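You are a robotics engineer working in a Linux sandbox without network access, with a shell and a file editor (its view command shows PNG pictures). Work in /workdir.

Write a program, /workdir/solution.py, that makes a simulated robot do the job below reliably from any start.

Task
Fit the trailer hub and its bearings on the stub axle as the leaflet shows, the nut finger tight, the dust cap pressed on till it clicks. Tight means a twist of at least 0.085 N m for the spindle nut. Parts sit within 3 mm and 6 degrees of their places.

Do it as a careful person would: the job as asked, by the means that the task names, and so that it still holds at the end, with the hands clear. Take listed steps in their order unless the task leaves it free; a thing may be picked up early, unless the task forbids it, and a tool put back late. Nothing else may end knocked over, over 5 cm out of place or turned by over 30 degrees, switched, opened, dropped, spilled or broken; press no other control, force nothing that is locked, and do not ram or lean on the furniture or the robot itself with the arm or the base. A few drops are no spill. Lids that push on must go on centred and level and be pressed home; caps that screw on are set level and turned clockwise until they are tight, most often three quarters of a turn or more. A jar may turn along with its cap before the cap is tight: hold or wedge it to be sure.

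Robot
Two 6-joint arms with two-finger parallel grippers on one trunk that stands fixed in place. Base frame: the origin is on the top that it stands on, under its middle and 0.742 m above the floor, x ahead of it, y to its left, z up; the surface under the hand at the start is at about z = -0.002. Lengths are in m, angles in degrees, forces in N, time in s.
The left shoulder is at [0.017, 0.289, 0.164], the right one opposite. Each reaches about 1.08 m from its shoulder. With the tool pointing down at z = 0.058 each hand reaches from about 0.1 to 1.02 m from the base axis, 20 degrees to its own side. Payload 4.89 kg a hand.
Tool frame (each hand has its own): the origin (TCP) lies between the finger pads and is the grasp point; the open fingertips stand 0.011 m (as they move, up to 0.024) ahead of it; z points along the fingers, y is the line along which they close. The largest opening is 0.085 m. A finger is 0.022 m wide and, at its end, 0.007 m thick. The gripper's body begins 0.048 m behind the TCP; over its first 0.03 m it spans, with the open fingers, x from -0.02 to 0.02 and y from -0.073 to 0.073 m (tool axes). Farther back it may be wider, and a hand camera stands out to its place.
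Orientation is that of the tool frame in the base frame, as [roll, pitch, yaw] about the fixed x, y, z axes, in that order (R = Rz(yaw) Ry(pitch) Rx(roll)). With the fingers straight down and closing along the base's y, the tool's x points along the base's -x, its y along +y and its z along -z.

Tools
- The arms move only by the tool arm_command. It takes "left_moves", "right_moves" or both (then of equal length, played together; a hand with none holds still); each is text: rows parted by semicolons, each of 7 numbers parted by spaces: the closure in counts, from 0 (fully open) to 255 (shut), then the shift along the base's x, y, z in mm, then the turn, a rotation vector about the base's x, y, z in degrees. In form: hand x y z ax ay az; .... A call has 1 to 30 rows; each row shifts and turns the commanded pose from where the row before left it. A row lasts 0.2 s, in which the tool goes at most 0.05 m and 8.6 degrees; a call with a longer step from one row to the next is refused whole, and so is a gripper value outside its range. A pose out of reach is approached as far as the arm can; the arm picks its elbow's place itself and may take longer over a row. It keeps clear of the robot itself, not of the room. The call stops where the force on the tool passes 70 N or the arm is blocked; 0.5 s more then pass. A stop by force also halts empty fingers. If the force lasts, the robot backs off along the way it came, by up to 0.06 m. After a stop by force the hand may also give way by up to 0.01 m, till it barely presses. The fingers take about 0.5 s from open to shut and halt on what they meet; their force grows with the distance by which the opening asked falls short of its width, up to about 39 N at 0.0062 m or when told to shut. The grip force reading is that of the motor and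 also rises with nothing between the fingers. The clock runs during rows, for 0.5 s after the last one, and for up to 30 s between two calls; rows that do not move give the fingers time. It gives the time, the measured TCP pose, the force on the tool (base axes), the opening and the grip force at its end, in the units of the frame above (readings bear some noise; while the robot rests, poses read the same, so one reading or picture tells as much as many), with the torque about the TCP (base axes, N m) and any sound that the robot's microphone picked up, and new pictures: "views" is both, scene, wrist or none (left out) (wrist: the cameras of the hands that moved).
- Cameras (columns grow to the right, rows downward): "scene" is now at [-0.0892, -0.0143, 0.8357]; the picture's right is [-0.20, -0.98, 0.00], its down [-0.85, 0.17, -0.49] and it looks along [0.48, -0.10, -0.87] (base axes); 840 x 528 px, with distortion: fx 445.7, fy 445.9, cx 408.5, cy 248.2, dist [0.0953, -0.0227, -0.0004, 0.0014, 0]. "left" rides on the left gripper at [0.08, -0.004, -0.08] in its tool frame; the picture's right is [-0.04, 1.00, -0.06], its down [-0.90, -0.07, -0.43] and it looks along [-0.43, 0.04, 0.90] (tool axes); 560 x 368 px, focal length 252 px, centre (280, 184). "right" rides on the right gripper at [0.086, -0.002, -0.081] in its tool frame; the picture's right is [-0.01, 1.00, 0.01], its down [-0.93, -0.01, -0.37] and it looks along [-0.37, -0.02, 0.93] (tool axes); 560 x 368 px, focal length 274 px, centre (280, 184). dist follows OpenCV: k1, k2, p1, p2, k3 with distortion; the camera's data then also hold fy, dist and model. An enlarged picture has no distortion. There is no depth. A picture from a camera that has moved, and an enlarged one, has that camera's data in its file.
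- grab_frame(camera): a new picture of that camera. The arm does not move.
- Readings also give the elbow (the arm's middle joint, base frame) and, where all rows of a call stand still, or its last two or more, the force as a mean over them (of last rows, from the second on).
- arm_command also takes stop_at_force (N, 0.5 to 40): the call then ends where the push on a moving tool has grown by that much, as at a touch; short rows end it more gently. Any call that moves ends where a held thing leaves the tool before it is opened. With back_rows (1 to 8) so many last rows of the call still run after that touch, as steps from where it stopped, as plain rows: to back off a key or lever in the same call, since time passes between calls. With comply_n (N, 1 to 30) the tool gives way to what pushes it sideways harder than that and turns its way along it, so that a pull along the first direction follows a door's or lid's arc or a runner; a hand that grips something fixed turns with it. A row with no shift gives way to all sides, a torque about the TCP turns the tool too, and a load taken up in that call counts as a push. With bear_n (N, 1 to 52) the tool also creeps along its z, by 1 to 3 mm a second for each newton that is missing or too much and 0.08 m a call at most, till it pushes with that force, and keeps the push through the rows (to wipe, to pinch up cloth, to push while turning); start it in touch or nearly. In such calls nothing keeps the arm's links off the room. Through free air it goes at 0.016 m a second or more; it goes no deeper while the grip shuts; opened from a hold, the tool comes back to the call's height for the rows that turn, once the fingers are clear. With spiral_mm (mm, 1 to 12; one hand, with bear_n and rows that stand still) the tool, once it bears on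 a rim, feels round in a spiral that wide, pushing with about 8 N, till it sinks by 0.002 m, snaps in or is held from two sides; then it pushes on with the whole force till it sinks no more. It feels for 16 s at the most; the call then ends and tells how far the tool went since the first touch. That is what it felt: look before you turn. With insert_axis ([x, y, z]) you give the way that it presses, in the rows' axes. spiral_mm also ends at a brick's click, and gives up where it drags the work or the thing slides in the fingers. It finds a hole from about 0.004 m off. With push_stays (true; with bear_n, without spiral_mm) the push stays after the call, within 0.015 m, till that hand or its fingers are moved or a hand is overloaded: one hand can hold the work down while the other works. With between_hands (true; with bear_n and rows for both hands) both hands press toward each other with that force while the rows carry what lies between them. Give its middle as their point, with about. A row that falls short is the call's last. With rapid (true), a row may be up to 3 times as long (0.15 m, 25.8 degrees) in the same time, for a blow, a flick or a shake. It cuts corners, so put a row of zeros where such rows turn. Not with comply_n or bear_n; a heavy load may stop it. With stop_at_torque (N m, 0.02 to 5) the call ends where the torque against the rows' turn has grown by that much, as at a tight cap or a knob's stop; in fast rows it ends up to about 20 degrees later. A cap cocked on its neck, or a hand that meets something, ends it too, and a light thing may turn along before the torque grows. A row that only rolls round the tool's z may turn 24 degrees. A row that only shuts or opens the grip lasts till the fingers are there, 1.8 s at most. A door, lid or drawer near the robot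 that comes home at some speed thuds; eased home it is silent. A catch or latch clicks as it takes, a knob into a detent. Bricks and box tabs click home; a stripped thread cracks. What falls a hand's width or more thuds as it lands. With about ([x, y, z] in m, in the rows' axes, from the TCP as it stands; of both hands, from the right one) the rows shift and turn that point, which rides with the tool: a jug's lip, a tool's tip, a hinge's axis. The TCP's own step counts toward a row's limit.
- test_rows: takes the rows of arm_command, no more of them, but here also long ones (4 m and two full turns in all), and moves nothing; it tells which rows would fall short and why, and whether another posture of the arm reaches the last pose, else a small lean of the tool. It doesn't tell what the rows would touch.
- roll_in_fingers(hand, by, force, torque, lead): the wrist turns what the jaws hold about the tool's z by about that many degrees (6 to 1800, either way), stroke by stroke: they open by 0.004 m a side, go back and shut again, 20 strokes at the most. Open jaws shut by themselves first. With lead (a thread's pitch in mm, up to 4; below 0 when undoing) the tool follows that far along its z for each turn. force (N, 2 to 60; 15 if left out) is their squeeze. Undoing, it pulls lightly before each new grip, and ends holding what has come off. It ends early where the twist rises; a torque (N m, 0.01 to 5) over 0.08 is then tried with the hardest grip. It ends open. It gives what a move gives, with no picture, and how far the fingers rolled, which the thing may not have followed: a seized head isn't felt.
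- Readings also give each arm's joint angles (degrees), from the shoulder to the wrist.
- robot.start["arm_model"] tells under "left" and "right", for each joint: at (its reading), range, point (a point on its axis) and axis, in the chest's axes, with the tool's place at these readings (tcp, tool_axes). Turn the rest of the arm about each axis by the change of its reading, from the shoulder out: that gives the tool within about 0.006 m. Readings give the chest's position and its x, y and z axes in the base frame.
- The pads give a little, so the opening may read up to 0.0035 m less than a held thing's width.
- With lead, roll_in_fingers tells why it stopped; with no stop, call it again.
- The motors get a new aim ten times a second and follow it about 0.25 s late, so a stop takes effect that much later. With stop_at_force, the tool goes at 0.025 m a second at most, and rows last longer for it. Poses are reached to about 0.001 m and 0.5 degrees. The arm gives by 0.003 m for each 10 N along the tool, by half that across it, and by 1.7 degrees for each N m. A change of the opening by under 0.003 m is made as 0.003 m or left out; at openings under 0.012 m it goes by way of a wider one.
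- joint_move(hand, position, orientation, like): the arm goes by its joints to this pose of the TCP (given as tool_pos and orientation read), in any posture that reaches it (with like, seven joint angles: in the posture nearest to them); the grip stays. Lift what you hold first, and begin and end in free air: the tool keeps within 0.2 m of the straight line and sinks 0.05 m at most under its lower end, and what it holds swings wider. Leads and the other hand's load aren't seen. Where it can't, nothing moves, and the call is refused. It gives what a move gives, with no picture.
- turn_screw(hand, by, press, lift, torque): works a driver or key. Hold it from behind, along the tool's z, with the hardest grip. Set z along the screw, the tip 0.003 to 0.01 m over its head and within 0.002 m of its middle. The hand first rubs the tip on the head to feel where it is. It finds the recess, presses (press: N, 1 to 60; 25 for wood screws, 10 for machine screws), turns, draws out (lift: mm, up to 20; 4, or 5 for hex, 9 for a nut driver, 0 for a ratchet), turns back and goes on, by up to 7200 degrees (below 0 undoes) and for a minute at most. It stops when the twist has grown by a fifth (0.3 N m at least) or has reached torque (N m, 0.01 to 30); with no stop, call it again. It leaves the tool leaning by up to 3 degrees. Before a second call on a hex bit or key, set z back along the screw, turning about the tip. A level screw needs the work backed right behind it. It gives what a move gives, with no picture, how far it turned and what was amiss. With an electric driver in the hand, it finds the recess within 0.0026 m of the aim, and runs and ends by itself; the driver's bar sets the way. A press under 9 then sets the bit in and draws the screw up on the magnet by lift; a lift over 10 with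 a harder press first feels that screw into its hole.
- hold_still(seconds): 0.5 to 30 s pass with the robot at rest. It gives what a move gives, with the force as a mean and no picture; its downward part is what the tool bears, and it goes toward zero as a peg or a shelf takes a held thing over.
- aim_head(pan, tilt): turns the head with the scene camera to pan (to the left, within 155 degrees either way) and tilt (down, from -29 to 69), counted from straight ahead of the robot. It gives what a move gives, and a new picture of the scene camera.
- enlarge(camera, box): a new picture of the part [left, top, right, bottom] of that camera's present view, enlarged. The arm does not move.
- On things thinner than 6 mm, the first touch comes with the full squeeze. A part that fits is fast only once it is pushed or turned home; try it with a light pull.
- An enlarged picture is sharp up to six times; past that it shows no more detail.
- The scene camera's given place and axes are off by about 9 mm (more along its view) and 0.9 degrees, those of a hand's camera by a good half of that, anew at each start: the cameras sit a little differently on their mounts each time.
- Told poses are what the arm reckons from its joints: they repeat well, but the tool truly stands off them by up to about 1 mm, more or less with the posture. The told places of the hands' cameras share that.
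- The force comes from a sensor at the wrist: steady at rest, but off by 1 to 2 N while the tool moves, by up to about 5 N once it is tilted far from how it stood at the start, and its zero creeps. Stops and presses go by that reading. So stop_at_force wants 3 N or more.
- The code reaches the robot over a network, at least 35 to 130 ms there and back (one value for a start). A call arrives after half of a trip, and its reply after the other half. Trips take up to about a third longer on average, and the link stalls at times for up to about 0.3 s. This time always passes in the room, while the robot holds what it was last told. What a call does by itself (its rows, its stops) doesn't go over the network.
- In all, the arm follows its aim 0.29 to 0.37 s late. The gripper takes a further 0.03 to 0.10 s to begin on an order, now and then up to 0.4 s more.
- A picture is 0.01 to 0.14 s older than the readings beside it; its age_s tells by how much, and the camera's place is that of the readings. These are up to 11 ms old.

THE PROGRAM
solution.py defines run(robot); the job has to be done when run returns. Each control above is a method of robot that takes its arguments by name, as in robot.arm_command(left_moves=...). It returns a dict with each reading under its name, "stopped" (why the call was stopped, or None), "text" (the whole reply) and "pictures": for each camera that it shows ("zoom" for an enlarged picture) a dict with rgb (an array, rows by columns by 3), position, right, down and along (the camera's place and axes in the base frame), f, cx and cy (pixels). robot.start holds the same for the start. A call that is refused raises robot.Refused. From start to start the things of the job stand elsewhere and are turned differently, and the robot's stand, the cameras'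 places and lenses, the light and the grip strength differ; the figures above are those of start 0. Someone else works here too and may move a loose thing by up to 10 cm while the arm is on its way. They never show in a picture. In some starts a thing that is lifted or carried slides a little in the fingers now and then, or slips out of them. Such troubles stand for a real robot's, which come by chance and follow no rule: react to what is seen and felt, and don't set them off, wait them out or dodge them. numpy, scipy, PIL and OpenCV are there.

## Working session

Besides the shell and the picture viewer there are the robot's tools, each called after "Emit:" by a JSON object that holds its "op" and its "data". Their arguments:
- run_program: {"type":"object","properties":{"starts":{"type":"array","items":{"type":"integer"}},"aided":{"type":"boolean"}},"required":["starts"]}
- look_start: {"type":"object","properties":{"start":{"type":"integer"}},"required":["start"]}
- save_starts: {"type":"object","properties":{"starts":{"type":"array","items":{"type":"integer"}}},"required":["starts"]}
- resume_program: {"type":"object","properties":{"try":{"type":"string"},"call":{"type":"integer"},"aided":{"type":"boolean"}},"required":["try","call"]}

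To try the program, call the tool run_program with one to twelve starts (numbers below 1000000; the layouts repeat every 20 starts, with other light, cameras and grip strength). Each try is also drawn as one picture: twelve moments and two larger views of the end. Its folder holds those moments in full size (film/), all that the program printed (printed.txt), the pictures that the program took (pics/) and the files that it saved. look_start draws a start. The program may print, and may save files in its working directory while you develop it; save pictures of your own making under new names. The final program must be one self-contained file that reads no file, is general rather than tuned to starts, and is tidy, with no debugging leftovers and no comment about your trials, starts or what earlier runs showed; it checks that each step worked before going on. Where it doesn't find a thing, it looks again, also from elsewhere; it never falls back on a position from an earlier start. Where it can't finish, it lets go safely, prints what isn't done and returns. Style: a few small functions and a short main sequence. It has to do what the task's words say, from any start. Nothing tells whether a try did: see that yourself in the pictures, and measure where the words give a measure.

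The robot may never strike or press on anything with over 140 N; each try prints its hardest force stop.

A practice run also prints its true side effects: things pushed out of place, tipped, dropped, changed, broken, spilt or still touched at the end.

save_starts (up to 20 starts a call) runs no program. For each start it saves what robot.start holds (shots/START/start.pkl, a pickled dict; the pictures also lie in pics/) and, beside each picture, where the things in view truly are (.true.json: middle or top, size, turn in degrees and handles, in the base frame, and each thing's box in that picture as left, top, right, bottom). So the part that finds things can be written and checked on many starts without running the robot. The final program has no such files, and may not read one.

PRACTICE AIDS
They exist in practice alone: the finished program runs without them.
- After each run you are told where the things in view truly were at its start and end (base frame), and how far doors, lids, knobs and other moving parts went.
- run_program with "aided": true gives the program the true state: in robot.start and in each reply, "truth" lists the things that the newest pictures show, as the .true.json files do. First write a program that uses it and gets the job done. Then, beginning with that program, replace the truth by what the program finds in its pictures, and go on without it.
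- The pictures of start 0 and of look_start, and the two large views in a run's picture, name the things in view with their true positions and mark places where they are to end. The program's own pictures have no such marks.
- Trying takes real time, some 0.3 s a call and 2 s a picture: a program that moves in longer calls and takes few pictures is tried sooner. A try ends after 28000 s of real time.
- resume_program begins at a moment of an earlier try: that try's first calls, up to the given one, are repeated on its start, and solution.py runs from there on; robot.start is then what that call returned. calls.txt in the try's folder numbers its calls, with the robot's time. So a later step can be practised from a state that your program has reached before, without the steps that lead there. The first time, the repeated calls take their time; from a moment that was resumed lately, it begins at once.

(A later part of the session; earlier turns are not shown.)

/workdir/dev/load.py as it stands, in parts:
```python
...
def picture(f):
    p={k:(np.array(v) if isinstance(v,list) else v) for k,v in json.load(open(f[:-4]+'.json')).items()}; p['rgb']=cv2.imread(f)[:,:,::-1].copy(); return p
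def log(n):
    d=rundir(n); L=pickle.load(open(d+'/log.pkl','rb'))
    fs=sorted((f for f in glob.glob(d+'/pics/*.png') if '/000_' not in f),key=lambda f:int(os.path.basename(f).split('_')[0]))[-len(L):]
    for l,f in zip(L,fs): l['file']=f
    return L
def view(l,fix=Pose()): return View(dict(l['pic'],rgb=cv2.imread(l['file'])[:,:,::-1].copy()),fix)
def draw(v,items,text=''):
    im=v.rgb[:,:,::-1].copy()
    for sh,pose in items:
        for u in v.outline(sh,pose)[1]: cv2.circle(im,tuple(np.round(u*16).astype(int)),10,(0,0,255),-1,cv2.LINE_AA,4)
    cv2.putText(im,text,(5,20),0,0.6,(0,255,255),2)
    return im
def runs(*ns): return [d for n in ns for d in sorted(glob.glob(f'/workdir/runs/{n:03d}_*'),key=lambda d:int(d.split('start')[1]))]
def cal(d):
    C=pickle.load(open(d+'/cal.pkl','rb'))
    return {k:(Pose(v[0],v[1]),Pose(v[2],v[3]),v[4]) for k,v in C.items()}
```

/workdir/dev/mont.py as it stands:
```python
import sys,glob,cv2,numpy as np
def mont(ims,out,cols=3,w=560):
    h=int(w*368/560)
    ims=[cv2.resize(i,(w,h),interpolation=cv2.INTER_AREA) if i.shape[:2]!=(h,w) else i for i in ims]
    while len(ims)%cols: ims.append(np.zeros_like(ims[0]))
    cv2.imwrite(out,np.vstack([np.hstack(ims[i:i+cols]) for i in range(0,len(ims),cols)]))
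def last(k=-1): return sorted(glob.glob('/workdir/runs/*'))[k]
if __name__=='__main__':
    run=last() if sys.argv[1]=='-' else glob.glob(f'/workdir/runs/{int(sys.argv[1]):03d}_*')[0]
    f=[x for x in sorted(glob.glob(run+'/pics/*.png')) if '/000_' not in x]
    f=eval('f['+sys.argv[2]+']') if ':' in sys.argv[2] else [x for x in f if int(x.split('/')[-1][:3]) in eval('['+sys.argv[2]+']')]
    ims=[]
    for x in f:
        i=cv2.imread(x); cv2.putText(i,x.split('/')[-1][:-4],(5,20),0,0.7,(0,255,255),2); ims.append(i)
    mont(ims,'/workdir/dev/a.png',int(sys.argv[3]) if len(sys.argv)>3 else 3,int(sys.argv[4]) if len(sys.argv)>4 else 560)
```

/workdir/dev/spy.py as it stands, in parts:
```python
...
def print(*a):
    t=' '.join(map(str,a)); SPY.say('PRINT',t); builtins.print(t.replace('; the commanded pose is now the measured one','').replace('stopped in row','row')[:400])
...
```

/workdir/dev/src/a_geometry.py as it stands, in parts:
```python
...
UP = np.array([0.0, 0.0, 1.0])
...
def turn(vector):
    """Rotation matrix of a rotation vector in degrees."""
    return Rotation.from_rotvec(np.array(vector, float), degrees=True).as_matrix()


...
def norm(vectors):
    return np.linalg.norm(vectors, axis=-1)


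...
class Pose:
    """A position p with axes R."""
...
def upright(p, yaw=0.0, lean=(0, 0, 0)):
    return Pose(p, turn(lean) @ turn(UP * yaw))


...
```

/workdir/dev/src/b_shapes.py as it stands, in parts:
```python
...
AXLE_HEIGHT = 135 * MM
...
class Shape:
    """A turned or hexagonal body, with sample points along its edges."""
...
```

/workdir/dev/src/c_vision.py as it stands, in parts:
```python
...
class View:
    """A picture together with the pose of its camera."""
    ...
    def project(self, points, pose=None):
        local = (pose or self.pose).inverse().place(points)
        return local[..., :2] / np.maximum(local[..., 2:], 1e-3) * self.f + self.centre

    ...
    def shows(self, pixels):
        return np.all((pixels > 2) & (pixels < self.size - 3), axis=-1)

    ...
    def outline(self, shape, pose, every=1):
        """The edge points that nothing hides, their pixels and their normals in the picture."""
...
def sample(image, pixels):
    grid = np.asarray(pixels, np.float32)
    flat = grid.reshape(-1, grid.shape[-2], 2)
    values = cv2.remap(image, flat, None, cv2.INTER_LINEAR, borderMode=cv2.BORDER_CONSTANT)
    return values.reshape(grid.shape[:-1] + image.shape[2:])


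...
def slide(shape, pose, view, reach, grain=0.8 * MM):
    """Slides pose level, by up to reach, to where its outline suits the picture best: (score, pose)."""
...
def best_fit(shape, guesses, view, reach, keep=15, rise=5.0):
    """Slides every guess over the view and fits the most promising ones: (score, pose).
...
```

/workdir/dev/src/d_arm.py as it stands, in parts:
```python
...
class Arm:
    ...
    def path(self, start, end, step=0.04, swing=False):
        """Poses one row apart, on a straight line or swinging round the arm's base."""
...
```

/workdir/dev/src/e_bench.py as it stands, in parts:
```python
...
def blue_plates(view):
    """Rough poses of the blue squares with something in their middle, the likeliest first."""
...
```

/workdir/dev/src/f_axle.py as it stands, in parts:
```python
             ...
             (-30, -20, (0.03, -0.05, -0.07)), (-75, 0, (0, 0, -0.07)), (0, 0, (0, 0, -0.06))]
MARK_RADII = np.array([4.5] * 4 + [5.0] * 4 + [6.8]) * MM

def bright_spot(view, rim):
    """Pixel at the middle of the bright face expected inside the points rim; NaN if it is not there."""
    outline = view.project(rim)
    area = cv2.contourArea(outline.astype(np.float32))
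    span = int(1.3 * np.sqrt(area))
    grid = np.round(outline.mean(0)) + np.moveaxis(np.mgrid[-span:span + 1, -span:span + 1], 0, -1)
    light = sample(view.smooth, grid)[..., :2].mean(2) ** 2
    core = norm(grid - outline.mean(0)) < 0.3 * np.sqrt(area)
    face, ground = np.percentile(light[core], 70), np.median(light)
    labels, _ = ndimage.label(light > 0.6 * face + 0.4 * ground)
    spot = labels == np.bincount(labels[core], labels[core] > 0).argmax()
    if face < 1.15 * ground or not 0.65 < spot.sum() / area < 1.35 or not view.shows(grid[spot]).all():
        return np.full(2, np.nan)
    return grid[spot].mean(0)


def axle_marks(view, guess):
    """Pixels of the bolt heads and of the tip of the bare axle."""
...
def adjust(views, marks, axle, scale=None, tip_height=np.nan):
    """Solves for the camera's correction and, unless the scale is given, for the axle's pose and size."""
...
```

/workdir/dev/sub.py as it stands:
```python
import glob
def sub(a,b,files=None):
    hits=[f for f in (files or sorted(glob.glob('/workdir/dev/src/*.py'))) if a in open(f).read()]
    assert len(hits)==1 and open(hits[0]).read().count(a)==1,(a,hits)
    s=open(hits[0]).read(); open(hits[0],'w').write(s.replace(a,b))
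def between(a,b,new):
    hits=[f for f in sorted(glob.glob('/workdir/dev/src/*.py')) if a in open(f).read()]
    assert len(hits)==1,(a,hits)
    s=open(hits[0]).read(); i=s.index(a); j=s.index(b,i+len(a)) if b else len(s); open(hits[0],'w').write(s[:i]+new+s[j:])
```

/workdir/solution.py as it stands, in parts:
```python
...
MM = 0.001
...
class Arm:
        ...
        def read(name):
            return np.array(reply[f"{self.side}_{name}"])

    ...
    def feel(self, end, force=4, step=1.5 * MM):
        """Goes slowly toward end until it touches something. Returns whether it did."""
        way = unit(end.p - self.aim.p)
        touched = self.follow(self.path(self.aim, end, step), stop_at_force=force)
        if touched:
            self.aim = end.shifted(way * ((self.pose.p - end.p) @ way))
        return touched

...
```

```bash
cd /workdir/dev; python3 -c "
from sub import *
sub('self.feel(goal, force=6, step=4 * MM)','self.feel(goal, force=10, step=4 * MM)')"; cat src/*.py > ../solution.py; cp -r src old/src5; python3 -c "import ast;ast.parse(open('/workdir/solution.py').read())"; grep -n -i "truth\|monkey\|spy\|open(\|pickle" ../solution.py; awk 'length>120' ../solution.py; wc -l ../solution.py
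```

```text
1352 ../solution.py
```

Emit:
{"op": "run_program", "data": {"starts": [200,201,202,203,204,205,206,207,208,209]}}

```text
start 200: the program ran to its end; ended at 1004 s after 412 calls; force stops 0; side effects: none; picture: runs/035_start200/film.png
truly, at the start (base frame, m): large taper bearing middle [0.484, 0.091, 0.006], turned 43.0 degrees; trailer hub middle [0.371, 0.231, 0.026], turned 8.0 degrees; small taper bearing middle [0.494, 0.001, 0.006], turned 172.0 degrees; thrust washer middle [0.281, -0.139, 0.018], turned -96.0 degrees; nut retainer middle [0.208, -0.33, 0.006], turned 77.0 degrees; spindle nut middle [0.508, -0.245, 0.004], turned -145.0 degrees; dust cap middle [0.515, 0.174, 0.021], turned 87.0 degrees; leaflet middle [0.677, -0.012, 0.137], turned -96.0 degrees; axle seal box middle [0.772, 0.43, 0.019], turned -50.0 degrees
truly, at the end (base frame, m): large taper bearing middle [0.339, 0.037, 0.051], turned 47.0 degrees; trailer hub middle [0.339, 0.037, 0.072], turned -6.0 degrees; small taper bearing middle [0.339, 0.036, 0.098], turned 170.0 degrees; thrust washer middle [0.339, 0.036, 0.108], turned -82.0 degrees; nut retainer middle [0.339, 0.036, 0.122], turned 114.0 degrees; dust cap middle [0.339, 0.037, 0.116], turned 62.0 degrees
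Looking again: the stub axle was not recognised

start 201: the program ran to its end; ended at 1097 s after 427 calls; force stops 0; side effects: none; picture: runs/035_start201/film.png
truly, at the start (base frame, m): large taper bearing middle [0.514, 0.048, 0.006], turned 83.0 degrees; trailer hub middle [0.298, 0.356, 0.026], turned 43.0 degrees; small taper bearing middle [0.54, -0.026, 0.006], turned -19.0 degrees; thrust washer middle [0.387, -0.149, 0.008], turned -70.0 degrees; nut retainer middle [0.161, -0.209, 0.006], turned 85.0 degrees; spindle nut middle [0.358, -0.062, 0.01], turned -177.0 degrees; dust cap middle [0.517, 0.185, 0.021], turned 60.0 degrees; leaflet middle [0.701, -0.045, 0.126], turned -95.0 degrees
truly, at the end (base frame, m): large taper bearing middle [0.375, 0.067, 0.051], turned 91.0 degrees; trailer hub middle [0.375, 0.067, 0.073], turned 0.0 degrees; small taper bearing middle [0.375, 0.066, 0.098], turned -12.0 degrees; thrust washer middle [0.375, 0.067, 0.108], turned -40.0 degrees; nut retainer middle [0.375, 0.066, 0.122], turned 128.0 degrees; dust cap middle [0.375, 0.067, 0.116], turned 44.0 degrees
The large bearing: stopped in row 5 (right hand): the held thing left the tool; the commanded pose is now the measured one

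start 202: the program ran to its end; ended at 913 s after 369 calls; force stops 0; side effects: none; picture: runs/035_start202/film.png
truly, at the start (base frame, m): large taper bearing middle [0.364, -0.233, 0.007], turned 98.0 degrees; trailer hub middle [0.418, 0.161, 0.02], turned 113.0 degrees; small taper bearing middle [0.585, -0.118, -0.001], turned 32.0 degrees; thrust washer middle [0.315, -0.176, 0.01], turned -85.0 degrees; nut retainer middle [0.517, -0.22, -0.001], turned 135.0 degrees; spindle nut middle [0.225, -0.187, -0.003], turned -13.0 degrees; dust cap middle [0.359, 0.304, 0.015], turned -95.0 degrees
truly, at the end (base frame, m): large taper bearing middle [0.339, 0.007, 0.047], turned 122.0 degrees; trailer hub middle [0.338, 0.007, 0.07], turned 94.0 degrees; small taper bearing middle [0.339, 0.007, 0.097], turned 58.0 degrees; thrust washer middle [0.34, 0.007, 0.108], turned -41.0 degrees; nut retainer middle [0.339, 0.007, 0.124], turned 162.0 degrees; spindle nut middle [0.339, 0.007, 0.118], turned -116.0 degrees; dust cap middle [0.338, 0.007, 0.117], turned -113.0 degrees

start 203: the program ran to its end; ended at 941 s after 396 calls; force stops 0; side effects: none; picture: runs/035_start203/film.png
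truly, at the start (base frame, m): large taper bearing middle [0.291, 0.142, 0.002], turned 143.0 degrees; trailer hub middle [0.166, 0.261, 0.023], turned -66.0 degrees; small taper bearing middle [0.226, -0.151, 0.002], turned 71.0 degrees; thrust washer middle [0.299, -0.197, 0.014], turned -86.0 degrees; nut retainer middle [0.495, -0.321, 0.002], turned 160.0 degrees; spindle nut middle [0.196, 0.026, 0.001], turned 20.0 degrees; dust cap middle [0.434, 0.152, 0.018], turned 21.0 degrees; leaflet middle [0.67, -0.053, 0.117], turned -92.0 degrees
truly, at the end (base frame, m): trailer hub middle [0.327, -0.015, 0.071], turned -176.0 degrees; small taper bearing middle [0.327, -0.015, 0.097], turned 92.0 degrees; thrust washer middle [0.327, -0.014, 0.107], turned -63.0 degrees; nut retainer middle [0.327, -0.014, 0.122], turned -158.0 degrees; dust cap middle [0.327, -0.015, 0.115], turned 17.0 degrees

start 204: the program ran to its end; ended at 957 s after 383 calls; force stops 0; side effects: none; picture: runs/035_start204/film.png
truly, at the start (base frame, m): large taper bearing middle [0.152, -0.195, 0.0], turned -1.0 degrees; trailer hub middle [0.444, 0.257, 0.019], turned 70.0 degrees; small taper bearing middle [0.453, 0.065, 0.0], turned -135.0 degrees; thrust washer middle [0.277, -0.017, 0.013], turned -97.0 degrees; nut retainer middle [0.247, -0.061, 0.008], turned 155.0 degrees; spindle nut middle [0.211, 0.156, -0.001], turned 51.0 degrees; dust cap middle [0.328, 0.059, 0.015], turned 92.0 degrees; leaflet middle [0.637, 0.167, 0.125], turned -99.0 degrees
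truly, at the end (base frame, m): trailer hub middle [0.337, 0.157, 0.063], turned 83.0 degrees; small taper bearing middle [0.337, 0.157, 0.087], turned -114.0 degrees; thrust washer middle [0.338, 0.157, 0.096], turned -72.0 degrees; nut retainer middle [0.337, 0.157, 0.11], turned -139.0 degrees; dust cap middle [0.337, 0.157, 0.104], turned 8.0 degrees

start 205: the program ran to its end; ended at 1036 s after 410 calls; force stops 0; side effects: none; picture: runs/035_start205/film.png
truly, at the start (base frame, m): large taper bearing middle [0.333, -0.202, 0.013], turned 172.0 degrees; trailer hub middle [0.479, 0.032, 0.024], turned -70.0 degrees; small taper bearing middle [0.491, -0.119, 0.005], turned -137.0 degrees; thrust washer middle [0.35, -0.089, 0.008], turned -104.0 degrees; nut retainer middle [0.249, -0.219, 0.01], turned 152.0 degrees; spindle nut middle [0.17, -0.012, 0.004], turned -82.0 degrees; dust cap middle [0.327, 0.253, 0.02], turned 58.0 degrees; leaflet middle [0.685, 0.018, 0.124], turned -87.0 degrees
truly, at the end (base frame, m): trailer hub middle [0.336, 0.088, 0.069], turned 2.0 degrees; small taper bearing middle [0.336, 0.088, 0.093], turned -107.0 degrees; thrust washer middle [0.336, 0.089, 0.102], turned -85.0 degrees; nut retainer middle [0.336, 0.088, 0.116], turned 166.0 degrees; dust cap middle [0.336, 0.088, 0.11], turned 40.0 degrees

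start 206: the program ran to its end; ended at 985 s after 396 calls; force stops 0; side effects: none; picture: runs/035_start206/film.png
truly, at the start (base frame, m): large taper bearing middle [0.452, 0.082, 0.001], turned 130.0 degrees; trailer hub middle [0.288, 0.233, 0.02], turned -141.0 degrees; small taper bearing middle [0.488, -0.282, 0.001], turned 110.0 degrees; thrust washer middle [0.283, -0.084, 0.013], turned -90.0 degrees; nut retainer middle [0.328, -0.26, 0.005], turned 30.0 degrees; spindle nut middle [0.175, 0.024, -0.001], turned 131.0 degrees; dust cap middle [0.367, -0.003, 0.016], turned 125.0 degrees; leaflet middle [0.643, 0.029, 0.12], turned -80.0 degrees
truly, at the end (base frame, m): large taper bearing middle [0.322, 0.096, 0.045], turned 134.0 degrees; trailer hub middle [0.323, 0.096, 0.066], turned -90.0 degrees; small taper bearing middle [0.323, 0.096, 0.09], turned 156.0 degrees; thrust washer middle [0.323, 0.096, 0.1], turned -84.0 degrees; nut retainer middle [0.322, 0.096, 0.114], turned 59.0 degrees; dust cap middle [0.323, 0.096, 0.108], turned 17.0 degrees

start 207: the program ran to its end; ended at 981 s after 388 calls; force stops 0; side effects: none; picture: runs/035_start207/film.png
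truly, at the start (base frame, m): large taper bearing middle [0.393, -0.146, 0.006], turned -126.0 degrees; trailer hub middle [0.248, 0.255, 0.027], turned -103.0 degrees; small taper bearing middle [0.118, 0.061, 0.006], turned 169.0 degrees; thrust washer middle [0.206, -0.11, 0.018], turned -91.0 degrees; spindle nut middle [0.418, 0.042, 0.005], turned -113.0 degrees; dust cap middle [0.375, 0.161, 0.022], turned 14.0 degrees; leaflet middle [0.57, 0.052, 0.14], turned -91.0 degrees
truly, at the end (base frame, m): large taper bearing middle [0.248, 0.069, 0.052], turned -80.0 degrees; trailer hub middle [0.249, 0.069, 0.075], turned -91.0 degrees; small taper bearing middle [0.248, 0.069, 0.1], turned 155.0 degrees; thrust washer middle [0.248, 0.068, 0.111], turned -80.0 degrees; nut retainer middle [0.248, 0.07, 0.126], turned -19.0 degrees; spindle nut middle [0.248, 0.069, 0.12], turned 125.0 degrees; dust cap middle [0.249, 0.069, 0.119], turned -14.0 degrees

start 208: the program ran to its end; ended at 1063 s after 421 calls; force stops 0; side effects: none; picture: runs/035_start208/film.png
truly, at the start (base frame, m): large taper bearing middle [0.16, -0.192, 0.0], turned -129.0 degrees; trailer hub middle [0.463, 0.352, 0.019], turned 146.0 degrees; small taper bearing middle [0.16, -0.029, 0.0], turned -112.0 degrees; thrust washer middle [0.312, -0.084, 0.012], turned -96.0 degrees; nut retainer middle [0.354, -0.186, 0.008], turned 1.0 degrees; spindle nut middle [0.519, -0.047, -0.002], turned 47.0 degrees; dust cap middle [0.513, 0.22, 0.014], turned 10.0 degrees; leaflet middle [0.737, 0.069, 0.132], turned -98.0 degrees
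truly, at the end (base frame, m): trailer hub middle [0.372, 0.091, 0.063], turned 84.0 degrees; small taper bearing middle [0.372, 0.091, 0.087], turned -88.0 degrees; thrust washer middle [0.373, 0.091, 0.096], turned -77.0 degrees; nut retainer middle [0.372, 0.09, 0.11], turned 31.0 degrees; spindle nut middle [0.372, 0.091, 0.105], turned 36.0 degrees; dust cap middle [0.372, 0.091, 0.104], turned 1.0 degrees
The large bearing: it is not where it was seen

start 209: the program ran to its end; ended at 911 s after 381 calls; force stops 0; side effects: none; picture: runs/035_start209/film.png
truly, at the start (base frame, m): large taper bearing middle [0.399, 0.085, 0.007], turned 53.0 degrees; trailer hub middle [0.005, 0.218, 0.029], turned 45.0 degrees; small taper bearing middle [0.398, -0.008, 0.007], turned -7.0 degrees; thrust washer middle [0.232, -0.075, 0.018], turned -85.0 degrees; nut retainer middle [0.208, -0.021, 0.012], turned 165.0 degrees; spindle nut middle [0.292, -0.134, 0.013], turned -41.0 degrees; dust cap middle [0.365, 0.258, 0.023], turned -63.0 degrees; axle seal box middle [0.561, 0.59, 0.019], turned -87.0 degrees; white grease can middle [0.577, 0.755, 0.096], turned -75.0 degrees; leaflet middle [0.589, 0.197, 0.132], turned -94.0 degrees
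truly, at the end (base frame, m): trailer hub middle [0.258, 0.108, 0.079], turned 94.0 degrees; small taper bearing middle [0.258, 0.108, 0.106], turned 19.0 degrees; thrust washer middle [0.257, 0.107, 0.117], turned -76.0 degrees; nut retainer middle [0.258, 0.108, 0.133], turned 174.0 degrees; dust cap middle [0.258, 0.108, 0.126], turned -67.0 degrees
```

```bash
cd /workdir/dev; ls ../runs/035_start200/pics | grep png | head -40 | tr '\n' ' '; cat > t8.py <<'E'
from load import *
d='/workdir/runs/035_start200'
fs=sorted(glob.glob(d+'/pics/*zoom.png'),key=lambda f:int(os.path.basename(f).split('_')[0]))
V=[View(picture(f)) for f in fs[:32]]
P=blue_plates(V[0]); print([(p.p,p.yaw) for p in P]); ims=[]
for f,v in list(zip(fs,V))[1:18]:
    guess=P[0]
    guesses = [Pose(v.pose.p + (guess.p - v.pose.p) * far, guess.R @ turn(UP * yaw)) for far in np.arange(0.88, 1.13, 0.03) for yaw in (-3, 0, 3)]
    sc,Q=best_fit(Shape('axle'),guesses,v,0.04); m=axle_marks(v,guess); print(f[-12:],round(sc,2),np.isfinite(m[:,0]).astype(int)); ims.append(draw(v,[(Shape('axle'),Q)],f[-12:]))
mont(ims[:9],'a.png',3,440)
E
python3 t8.py
```

```text
000_left.png 000_right.png 000_scene.png 001_left.png 002_right.png 012_scene.png 013_scene.png 014_zoom.png 015_zoom.png 022_zoom.png 025_zoom.png 029_zoom.png 034_zoom.png 037_zoom.png 041_zoom.png 046_scene.png 047_scene.png 048_zoom.png 049_zoom.png 050_zoom.png 058_zoom.png 063_zoom.png 067_zoom.png 073_zoom.png 076_zoom.png 080_zoom.png 098_zoom.png 102_zoom.png 105_zoom.png 110_zoom.png 113_zoom.png 116_zoom.png 129_zoom.png 130_zoom.png 131_zoom.png 132_zoom.png 133_zoom.png 134_zoom.png 135_zoom.png 136_zoom.png [(array([0.3066, 0.0173, 0.    ]), np.float64(-5.710594177246094))]
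015_zoom.png 0.59 [1 1 1 1 1 1 1 1 1]
022_zoom.png 0.18 [0 0 0 0 0 0 0 0 0]
025_zoom.png 0.11 [0 0 0 0 0 0 0 0 0]
029_zoom.png 0.21 [1 0 0 0 1 0 1 1 1]
034_zoom.png 0.47 [0 1 1 1 0 1 1 1 0]
037_zoom.png 0.58 [0 1 1 1 0 1 1 1 1]
041_zoom.png 0.14 [0 0 0 0 0 0 0 0 0]
048_zoom.png 0.45 [0 0 0 0 0 0 0 0 0]
049_zoom.png 0.59 [1 1 0 1 0 1 1 1 1]
050_zoom.png 0.0 [0 0 0 0 0 0 0 0 0]
058_zoom.png 0.14 [0 0 0 0 0 0 0 0 0]
063_zoom.png 0.07 [0 0 0 0 0 0 0 0 0]
067_zoom.png 0.53 [1 1 1 1 1 1 1 1 1]
073_zoom.png 0.53 [1 1 1 1 0 1 1 0 1]
076_zoom.png 0.58 [1 1 1 1 0 1 1 1 1]
080_zoom.png 0.18 [0 0 0 0 0 0 0 0 0]
098_zoom.png 0.46 [1 1 1 1 0 1 1 1 1]
```

View /workdir/dev/a.png

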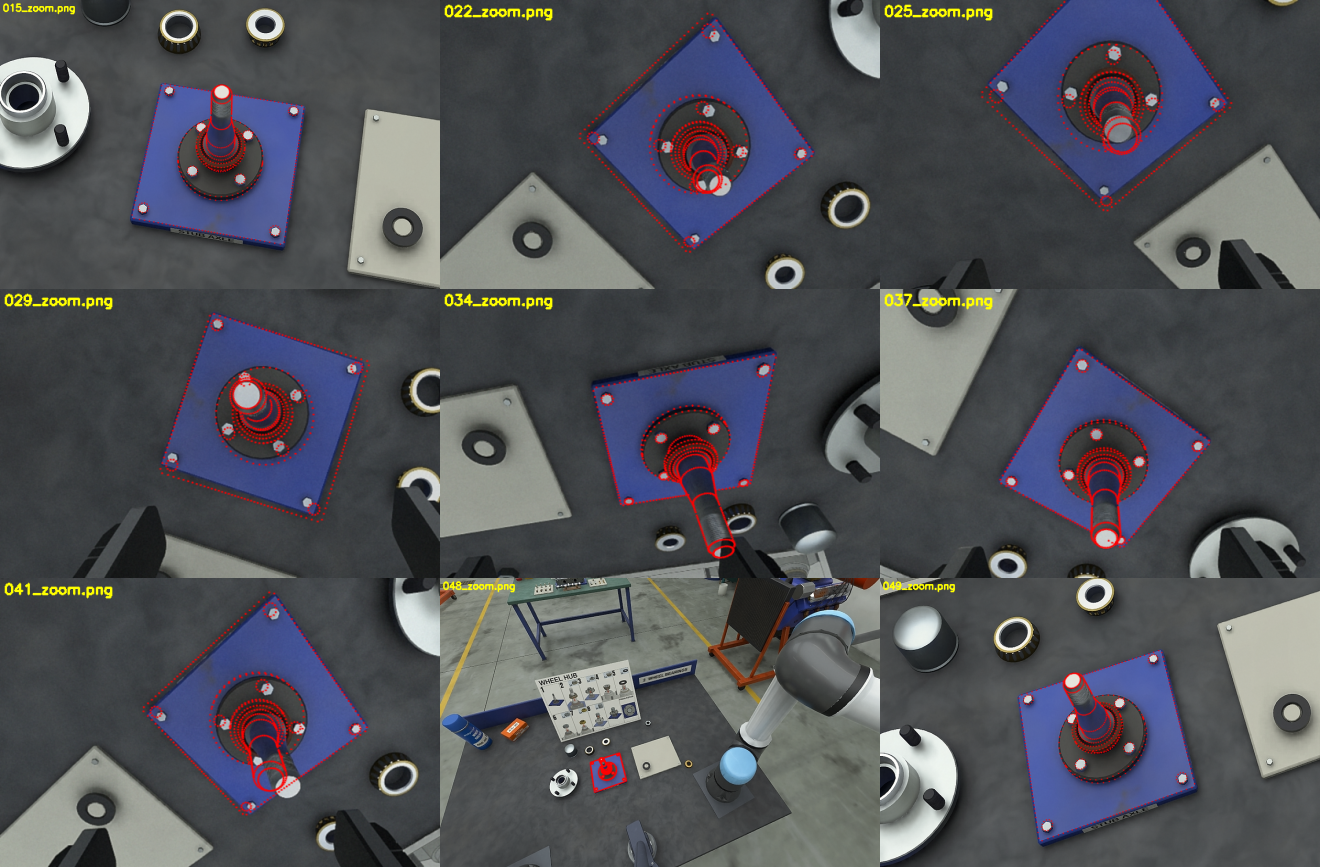

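```bash
cd /workdir/dev; cat > t9.py <<'E'
from load import *
import multiprocessing as mp
cv2.setNumThreads(1)
def one(d):
    rng=np.random.default_rng(int(d.split('start')[1]))
    fs=sorted(glob.glob(d+'/pics/*zoom.png'),key=lambda f:int(os.path.basename(f).split('_')[0]))
    V=[View(picture(f)) for f in fs[:10]]; P=blue_plates(V[0])[0]
    H=[v for v in V if v.pose.p[2]<0.6][:6]; o=''
    M=[axle_marks(v,P) for v in H]; o+=''.join(str(np.isfinite(m[:,0]).sum()) for m in M)
    try: _,A,s=adjust(H,M,P)
    except Trouble: return d[-3:]+' '+o+' FAIL'
    a=rng.uniform(0,6.28); G=upright([A.p[0]+.055*np.cos(a),A.p[1]+.055*np.sin(a),rng.uniform(-.01,.01)],A.yaw+rng.uniform(-3.5,3.5))
    return d[-3:]+f' e{norm((P.p-A.p)[:2])/MM:.0f} '+o+'/'+''.join(str(np.isfinite(axle_marks(v,G)[:,0]).sum()) for v in H)
with mp.Pool(2) as p: print('; '.join(p.map(one,runs(28,35),1)))
E
python3 t9.py; cat > e.py <<'E'
from sub import *
between('''    guesses = [Pose(view.pose.p + (guess.p - view.pose.p) * far''','''    marks = np.array([bright_spot''','''    shape = Shape("axle")
    guesses = [Pose(view.pose.p + (guess.p - view.pose.p) * far, guess.R @ turn(UP * yaw))
               for far in np.arange(0.82, 1.19, 0.03) for yaw in (-3, 0, 3)]
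    for _ in range(2):
        guesses = [slide(shape, pose, view, 0.09, grain=2 * MM)[1] for pose in guesses]
    score, pose = best_fit(shape, guesses, view, 0.02)
''')
E
python3 e.py; time python3 t9.py
```

```text
Still running in the background as job /tmp/bash_jobs.1000/c57885962eb3 (pid 9128).
```

```bash
cat /tmp/bash_jobs.1000/c57885962eb3/std*; ps aux --sort=-%cpu | head -5 | cut -c1-140; free -m | head -2
```

```text
USER       PID %CPU %MEM    VSZ   RSS TTY      STAT START   TIME COMMAND
root        51  5.4  0.0      0     0 ?        S    09:10  32:38 [kswapd0]
               total        used        free      shared  buff/cache   available
Mem:            3984         517        3531          13         119        3467
```

```bash
cd /workdir/dev; cat > e.py <<'E'
from sub import *
between('''    guesses = [Pose(view.pose.p + (guess.p - view.pose.p) * far''','''    marks = np.array([bright_spot''','''    shape = Shape("axle")
    guesses = [Pose(view.pose.p + (guess.p - view.pose.p) * far, guess.R @ turn(UP * yaw))
               for far in np.arange(0.82, 1.19, 0.03) for yaw in (-3, 0, 3)]
    for _ in range(2):
        guesses = [slide(shape, pose, view, 0.09, grain=2 * MM)[1] for pose in guesses]
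    score, pose = best_fit(shape, guesses, view, 0.02)
''')
sub('''    outline = view.project(rim)
''','''    outline = view.project(rim)
    if not view.shows(outline).all():
        return np.full(2, np.nan)
''')
sub("area = cv2.contourArea(outline.astype(np.float32))","area = max(cv2.contourArea(outline.astype(np.float32)), 9)")
E
python3 e.py; (timeout 560 python3 t9.py 0 >o0 2>&1 & timeout 560 python3 t9.py 1 >o1 2>&1; wait); cut -c1-400 o0 o1 | grep -v "\^\^"
```

```text
t20 e7 888888/888888; t22 e3 788687/788687; t24 e7 897777/897777; t26 e7 889888/889888; t28 000000 FAIL; t30 e16 887766/887766; 200 e38 978678/978678; 202 e16 886787/886787; 204 e12 987789/987789; 206 e5 788787/788787; 208 e13 568756/568756; 
t21 e26 888777/888777; t23 e7 899787/899787; t25 e16 888688/888688; t27 e5 889788/889788; t29 e10 868687/868687; t31 e9 879788/879788; 201 e11 888868/888868; 203 e11 888787/888787; 205 e7 779889/779889; 207 e3 889688/889688; 209 e25 778677/778677; 
```

```bash
cd /workdir/dev; cat > t10.py <<'E'
from load import *
for d in runs(31,34,35):
    fs=sorted(glob.glob(d+'/pics/*zoom.png'),key=lambda f:int(os.path.basename(f).split('_')[0]))
    V=[View(picture(f)) for f in fs[:6]]; P=blue_plates(V[0])
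    print(d[-3:],[int(np.isfinite(axle_marks(v,p)[:,0]).sum()) for v,p in zip(V[1:],P)],end=' ')
E
python3 t10.py; python3 -c "
import cv2,glob,numpy as np
ims=[cv2.imread(f)[600:,:640] for f in sorted(glob.glob('/workdir/runs/035*/film.png'))[:4]]
cv2.imwrite('a.png',np.vstack([np.hstack(ims[:2]),np.hstack(ims[2:])]))"
```

```text
t32 [9] t33 [9] t34 [9] t35 [8, 0] t36 [5, 0] t37 [0, 8] t39 [9] t40 [9] t42 [9, 0] t43 [9] t45 [9] t48 [8] t50 [8] t51 [9, 0] t53 [9, 0] t58 [8, 0, 0, 0] 200 [9] 201 [9] 202 [9, 0] 203 [9] 204 [7] 205 [7] 206 [7, 0] 207 [9, 0, 0] 208 [4] 209 [9, 0] 
```

View /workdir/dev/a.png

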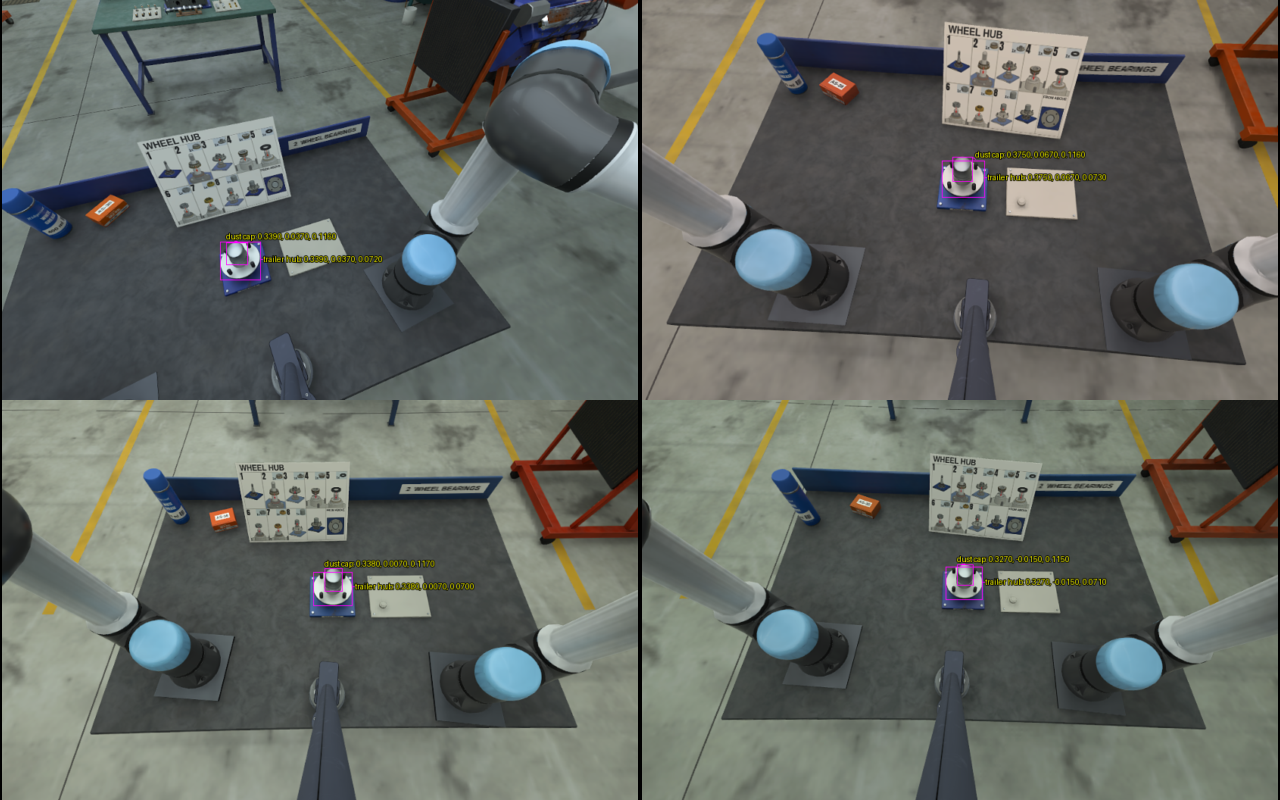

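```bash
cd /workdir/dev; cat > t10.py <<'E'
from load import *
import load
def bs(view, rim):
    outline = view.project(rim); area = cv2.contourArea(outline.astype(np.float32)); span = int(1.3 * np.sqrt(area))
    grid = np.round(outline.mean(0)) + np.moveaxis(np.mgrid[-span:span + 1, -span:span + 1], 0, -1)
    light = sample(view.smooth, grid)[..., :2].mean(2) ** 2
    core = norm(grid - outline.mean(0)) < 0.3 * np.sqrt(area)
    face, ground = np.percentile(light[core], 70), np.median(light)
    labels, _ = ndimage.label(light > 0.6 * face + 0.4 * ground)
    spot = labels == np.bincount(labels[core], labels[core] > 0).argmax()
    print('%.2f/%.2f'%(face/ground,spot.sum()/area),end=' '); return np.zeros(2)
load.bright_spot=bs; ims=[]
for d in ('035_start208','031_start36','035_start204','035_start201'):
    fs=sorted(glob.glob('/workdir/runs/'+d+'/pics/*zoom.png'),key=lambda f:int(os.path.basename(f).split('_')[0]))
    V=[View(picture(f)) for f in fs[:3]]; P=blue_plates(V[0]); axle_marks(V[1],P[0]); print(); ims.append(V[1].rgb[80:480,220:620,::-1])
    if '208' in d: axle_marks(V[2],P[0]); print('hand')
cv2.imwrite('a.png',np.hstack(ims[:3]))
E
python3 t10.py
```

```text
2.63/0.63 2.42/0.63 2.26/0.64 2.60/0.65 3.12/0.52 3.22/0.78 3.34/0.81 2.94/0.79 2.76/0.95 
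2.47/0.64 2.41/0.65 2.34/0.64 2.58/0.63 2.96/0.78 3.05/0.80 3.19/0.83 2.58/0.75 2.77/0.97 hand
2.57/0.63 2.46/0.63 2.26/0.62 2.71/0.64 2.86/0.70 3.30/0.80 3.49/0.80 2.95/0.77 2.47/0.94 
3.14/0.61 2.49/0.67 2.32/0.68 2.69/0.69 1.23/2.88 3.30/0.82 3.31/0.83 3.09/0.81 2.90/0.96 
2.73/0.67 2.54/0.68 2.32/0.68 2.77/0.68 2.91/0.66 3.38/0.82 3.51/0.84 2.97/0.80 3.16/0.99 
```

View /workdir/dev/a.png

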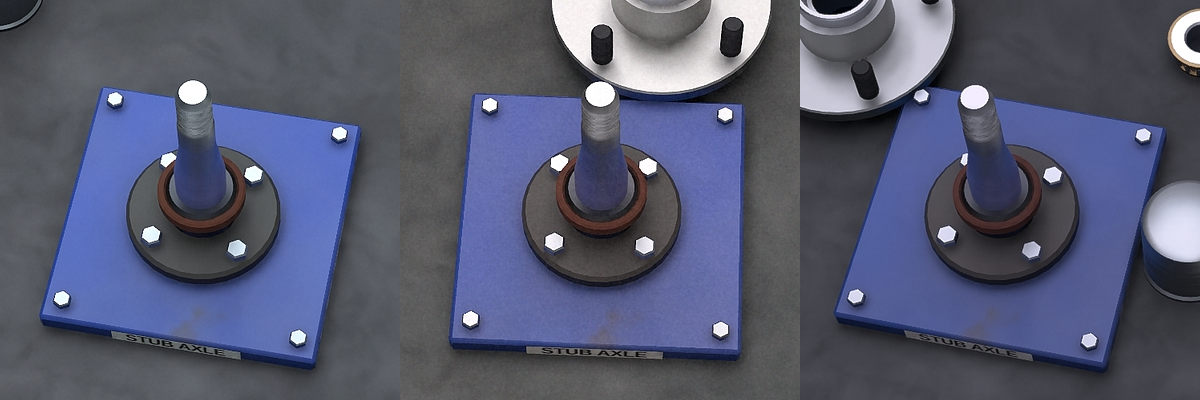

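```bash
cd /workdir/dev; cat > e.py <<'E'
from sub import *
sub('[4.5] * 4 + [5.0] * 4 + [6.8]','[3.7] * 4 + [4.5] * 4 + [6.7]')
sub('span = int(1.3 * np.sqrt(area))','span = int(1.5 * np.sqrt(area))')
sub('0.65 < spot.sum() / area < 1.35','0.78 < spot.sum() / area < 1.3')
E
python3 e.py; cat > t9.py <<'E'
from load import *
cv2.setNumThreads(1)
for d in runs(28,34)[int(sys.argv[1])::2]:
    L=log(d); C=cal(d); fix,A,s=C['left']; G=upright([*A.p[:2]+0.01,0],A.yaw+1)
    H=[view(l) for l in L if l['tag']=='calibrate:' and l['camera']=='left'][-6:]
    M=[axle_marks(v,G) for v in H]; f,B,z=adjust(H,M,G,tip_height=A.p[2]+AXLE_HEIGHT*s)
    h=view([l for l in L if l['tag']=='calibrate:' and l['camera']=='scene'][-2])
    print(d[-2:],''.join(str(np.isfinite(m[:,0]).sum()) for m in M),np.isfinite(axle_marks(h,A)[:,0]).sum(),'d%.2f s%.3f'%(norm(B.p-A.p)/MM,z-s),end='; ',flush=True)
E
(timeout 560 python3 t9.py 0 >o0 2>&1 & timeout 560 python3 t9.py 1 >o1 2>&1; wait); cut -c1-600 o0 o1
```

```text
20 888888 9 d0.02 s0.000; 22 889788 9 d0.01 s0.000; 24 998889 8 d0.08 s-0.000; 26 889888 9 d0.03 s-0.000; 28 989889 8 d0.10 s-0.000; 30 888777 8 d0.01 s0.000; 42 889788 9 d0.02 s0.000; 45 888888 9 d0.07 s-0.001; 50 898888 8 d0.06 s0.000; 53 879878 9 d0.01 s0.000; 
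21 888877 9 d0.02 s0.000; 23 899788 9 d0.08 s-0.000; 25 888988 9 d0.02 s-0.000; 27 889788 9 d0.18 s-0.000; 29 868687 9 d0.08 s0.001; 31 879788 9 d0.02 s0.000; 43 778688 9 d0.07 s-0.000; 48 888888 8 d0.08 s-0.000; 51 888787 9 d0.06 s0.000; 58 889788 9 d0.02 s0.000; 
```

```bash
cd /workdir/dev; ls src; cp ../solution.py old/solution_035.py 2>/dev/null; cat src/*.py > /tmp/new.py; diff ../solution.py /tmp/new.py; awk 'length>120' /tmp/new.py; python3 -c "import ast;ast.parse(open('/tmp/new.py').read())"; wc /tmp/new.py
```

```text
a_geometry.py
b_shapes.py
c_vision.py
d_arm.py
e_bench.py
f_axle.py
g_finding.py
h_job.py
606c606
< MARK_RADII = np.array([4.5] * 4 + [5.0] * 4 + [6.8]) * MM
---
> MARK_RADII = np.array([3.7] * 4 + [4.5] * 4 + [6.7]) * MM
612,613c612,615
<     area = cv2.contourArea(outline.astype(np.float32))
<     span = int(1.3 * np.sqrt(area))
---
>     if not view.shows(outline).all():
>         return np.full(2, np.nan)
>     area = max(cv2.contourArea(outline.astype(np.float32)), 9)
>     span = int(1.5 * np.sqrt(area))
620c622
<     if face < 1.15 * ground or not 0.65 < spot.sum() / area < 1.35 or not view.shows(grid[spot]).all():
---
>     if face < 1.15 * ground or not 0.78 < spot.sum() / area < 1.3 or not view.shows(grid[spot]).all():
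626a629
>     shape = Shape("axle")
628,629c631,634
<                for far in np.arange(0.88, 1.13, 0.03) for yaw in (-3, 0, 3)]
<     score, pose = best_fit(Shape("axle"), guesses, view, 0.04)
---
>                for far in np.arange(0.82, 1.19, 0.03) for yaw in (-3, 0, 3)]
>     for _ in range(2):
>         guesses = [slide(shape, pose, view, 0.09, grain=2 * MM)[1] for pose in guesses]
>     score, pose = best_fit(shape, guesses, view, 0.02)
 1357  7838 63989 /tmp/new.py
```

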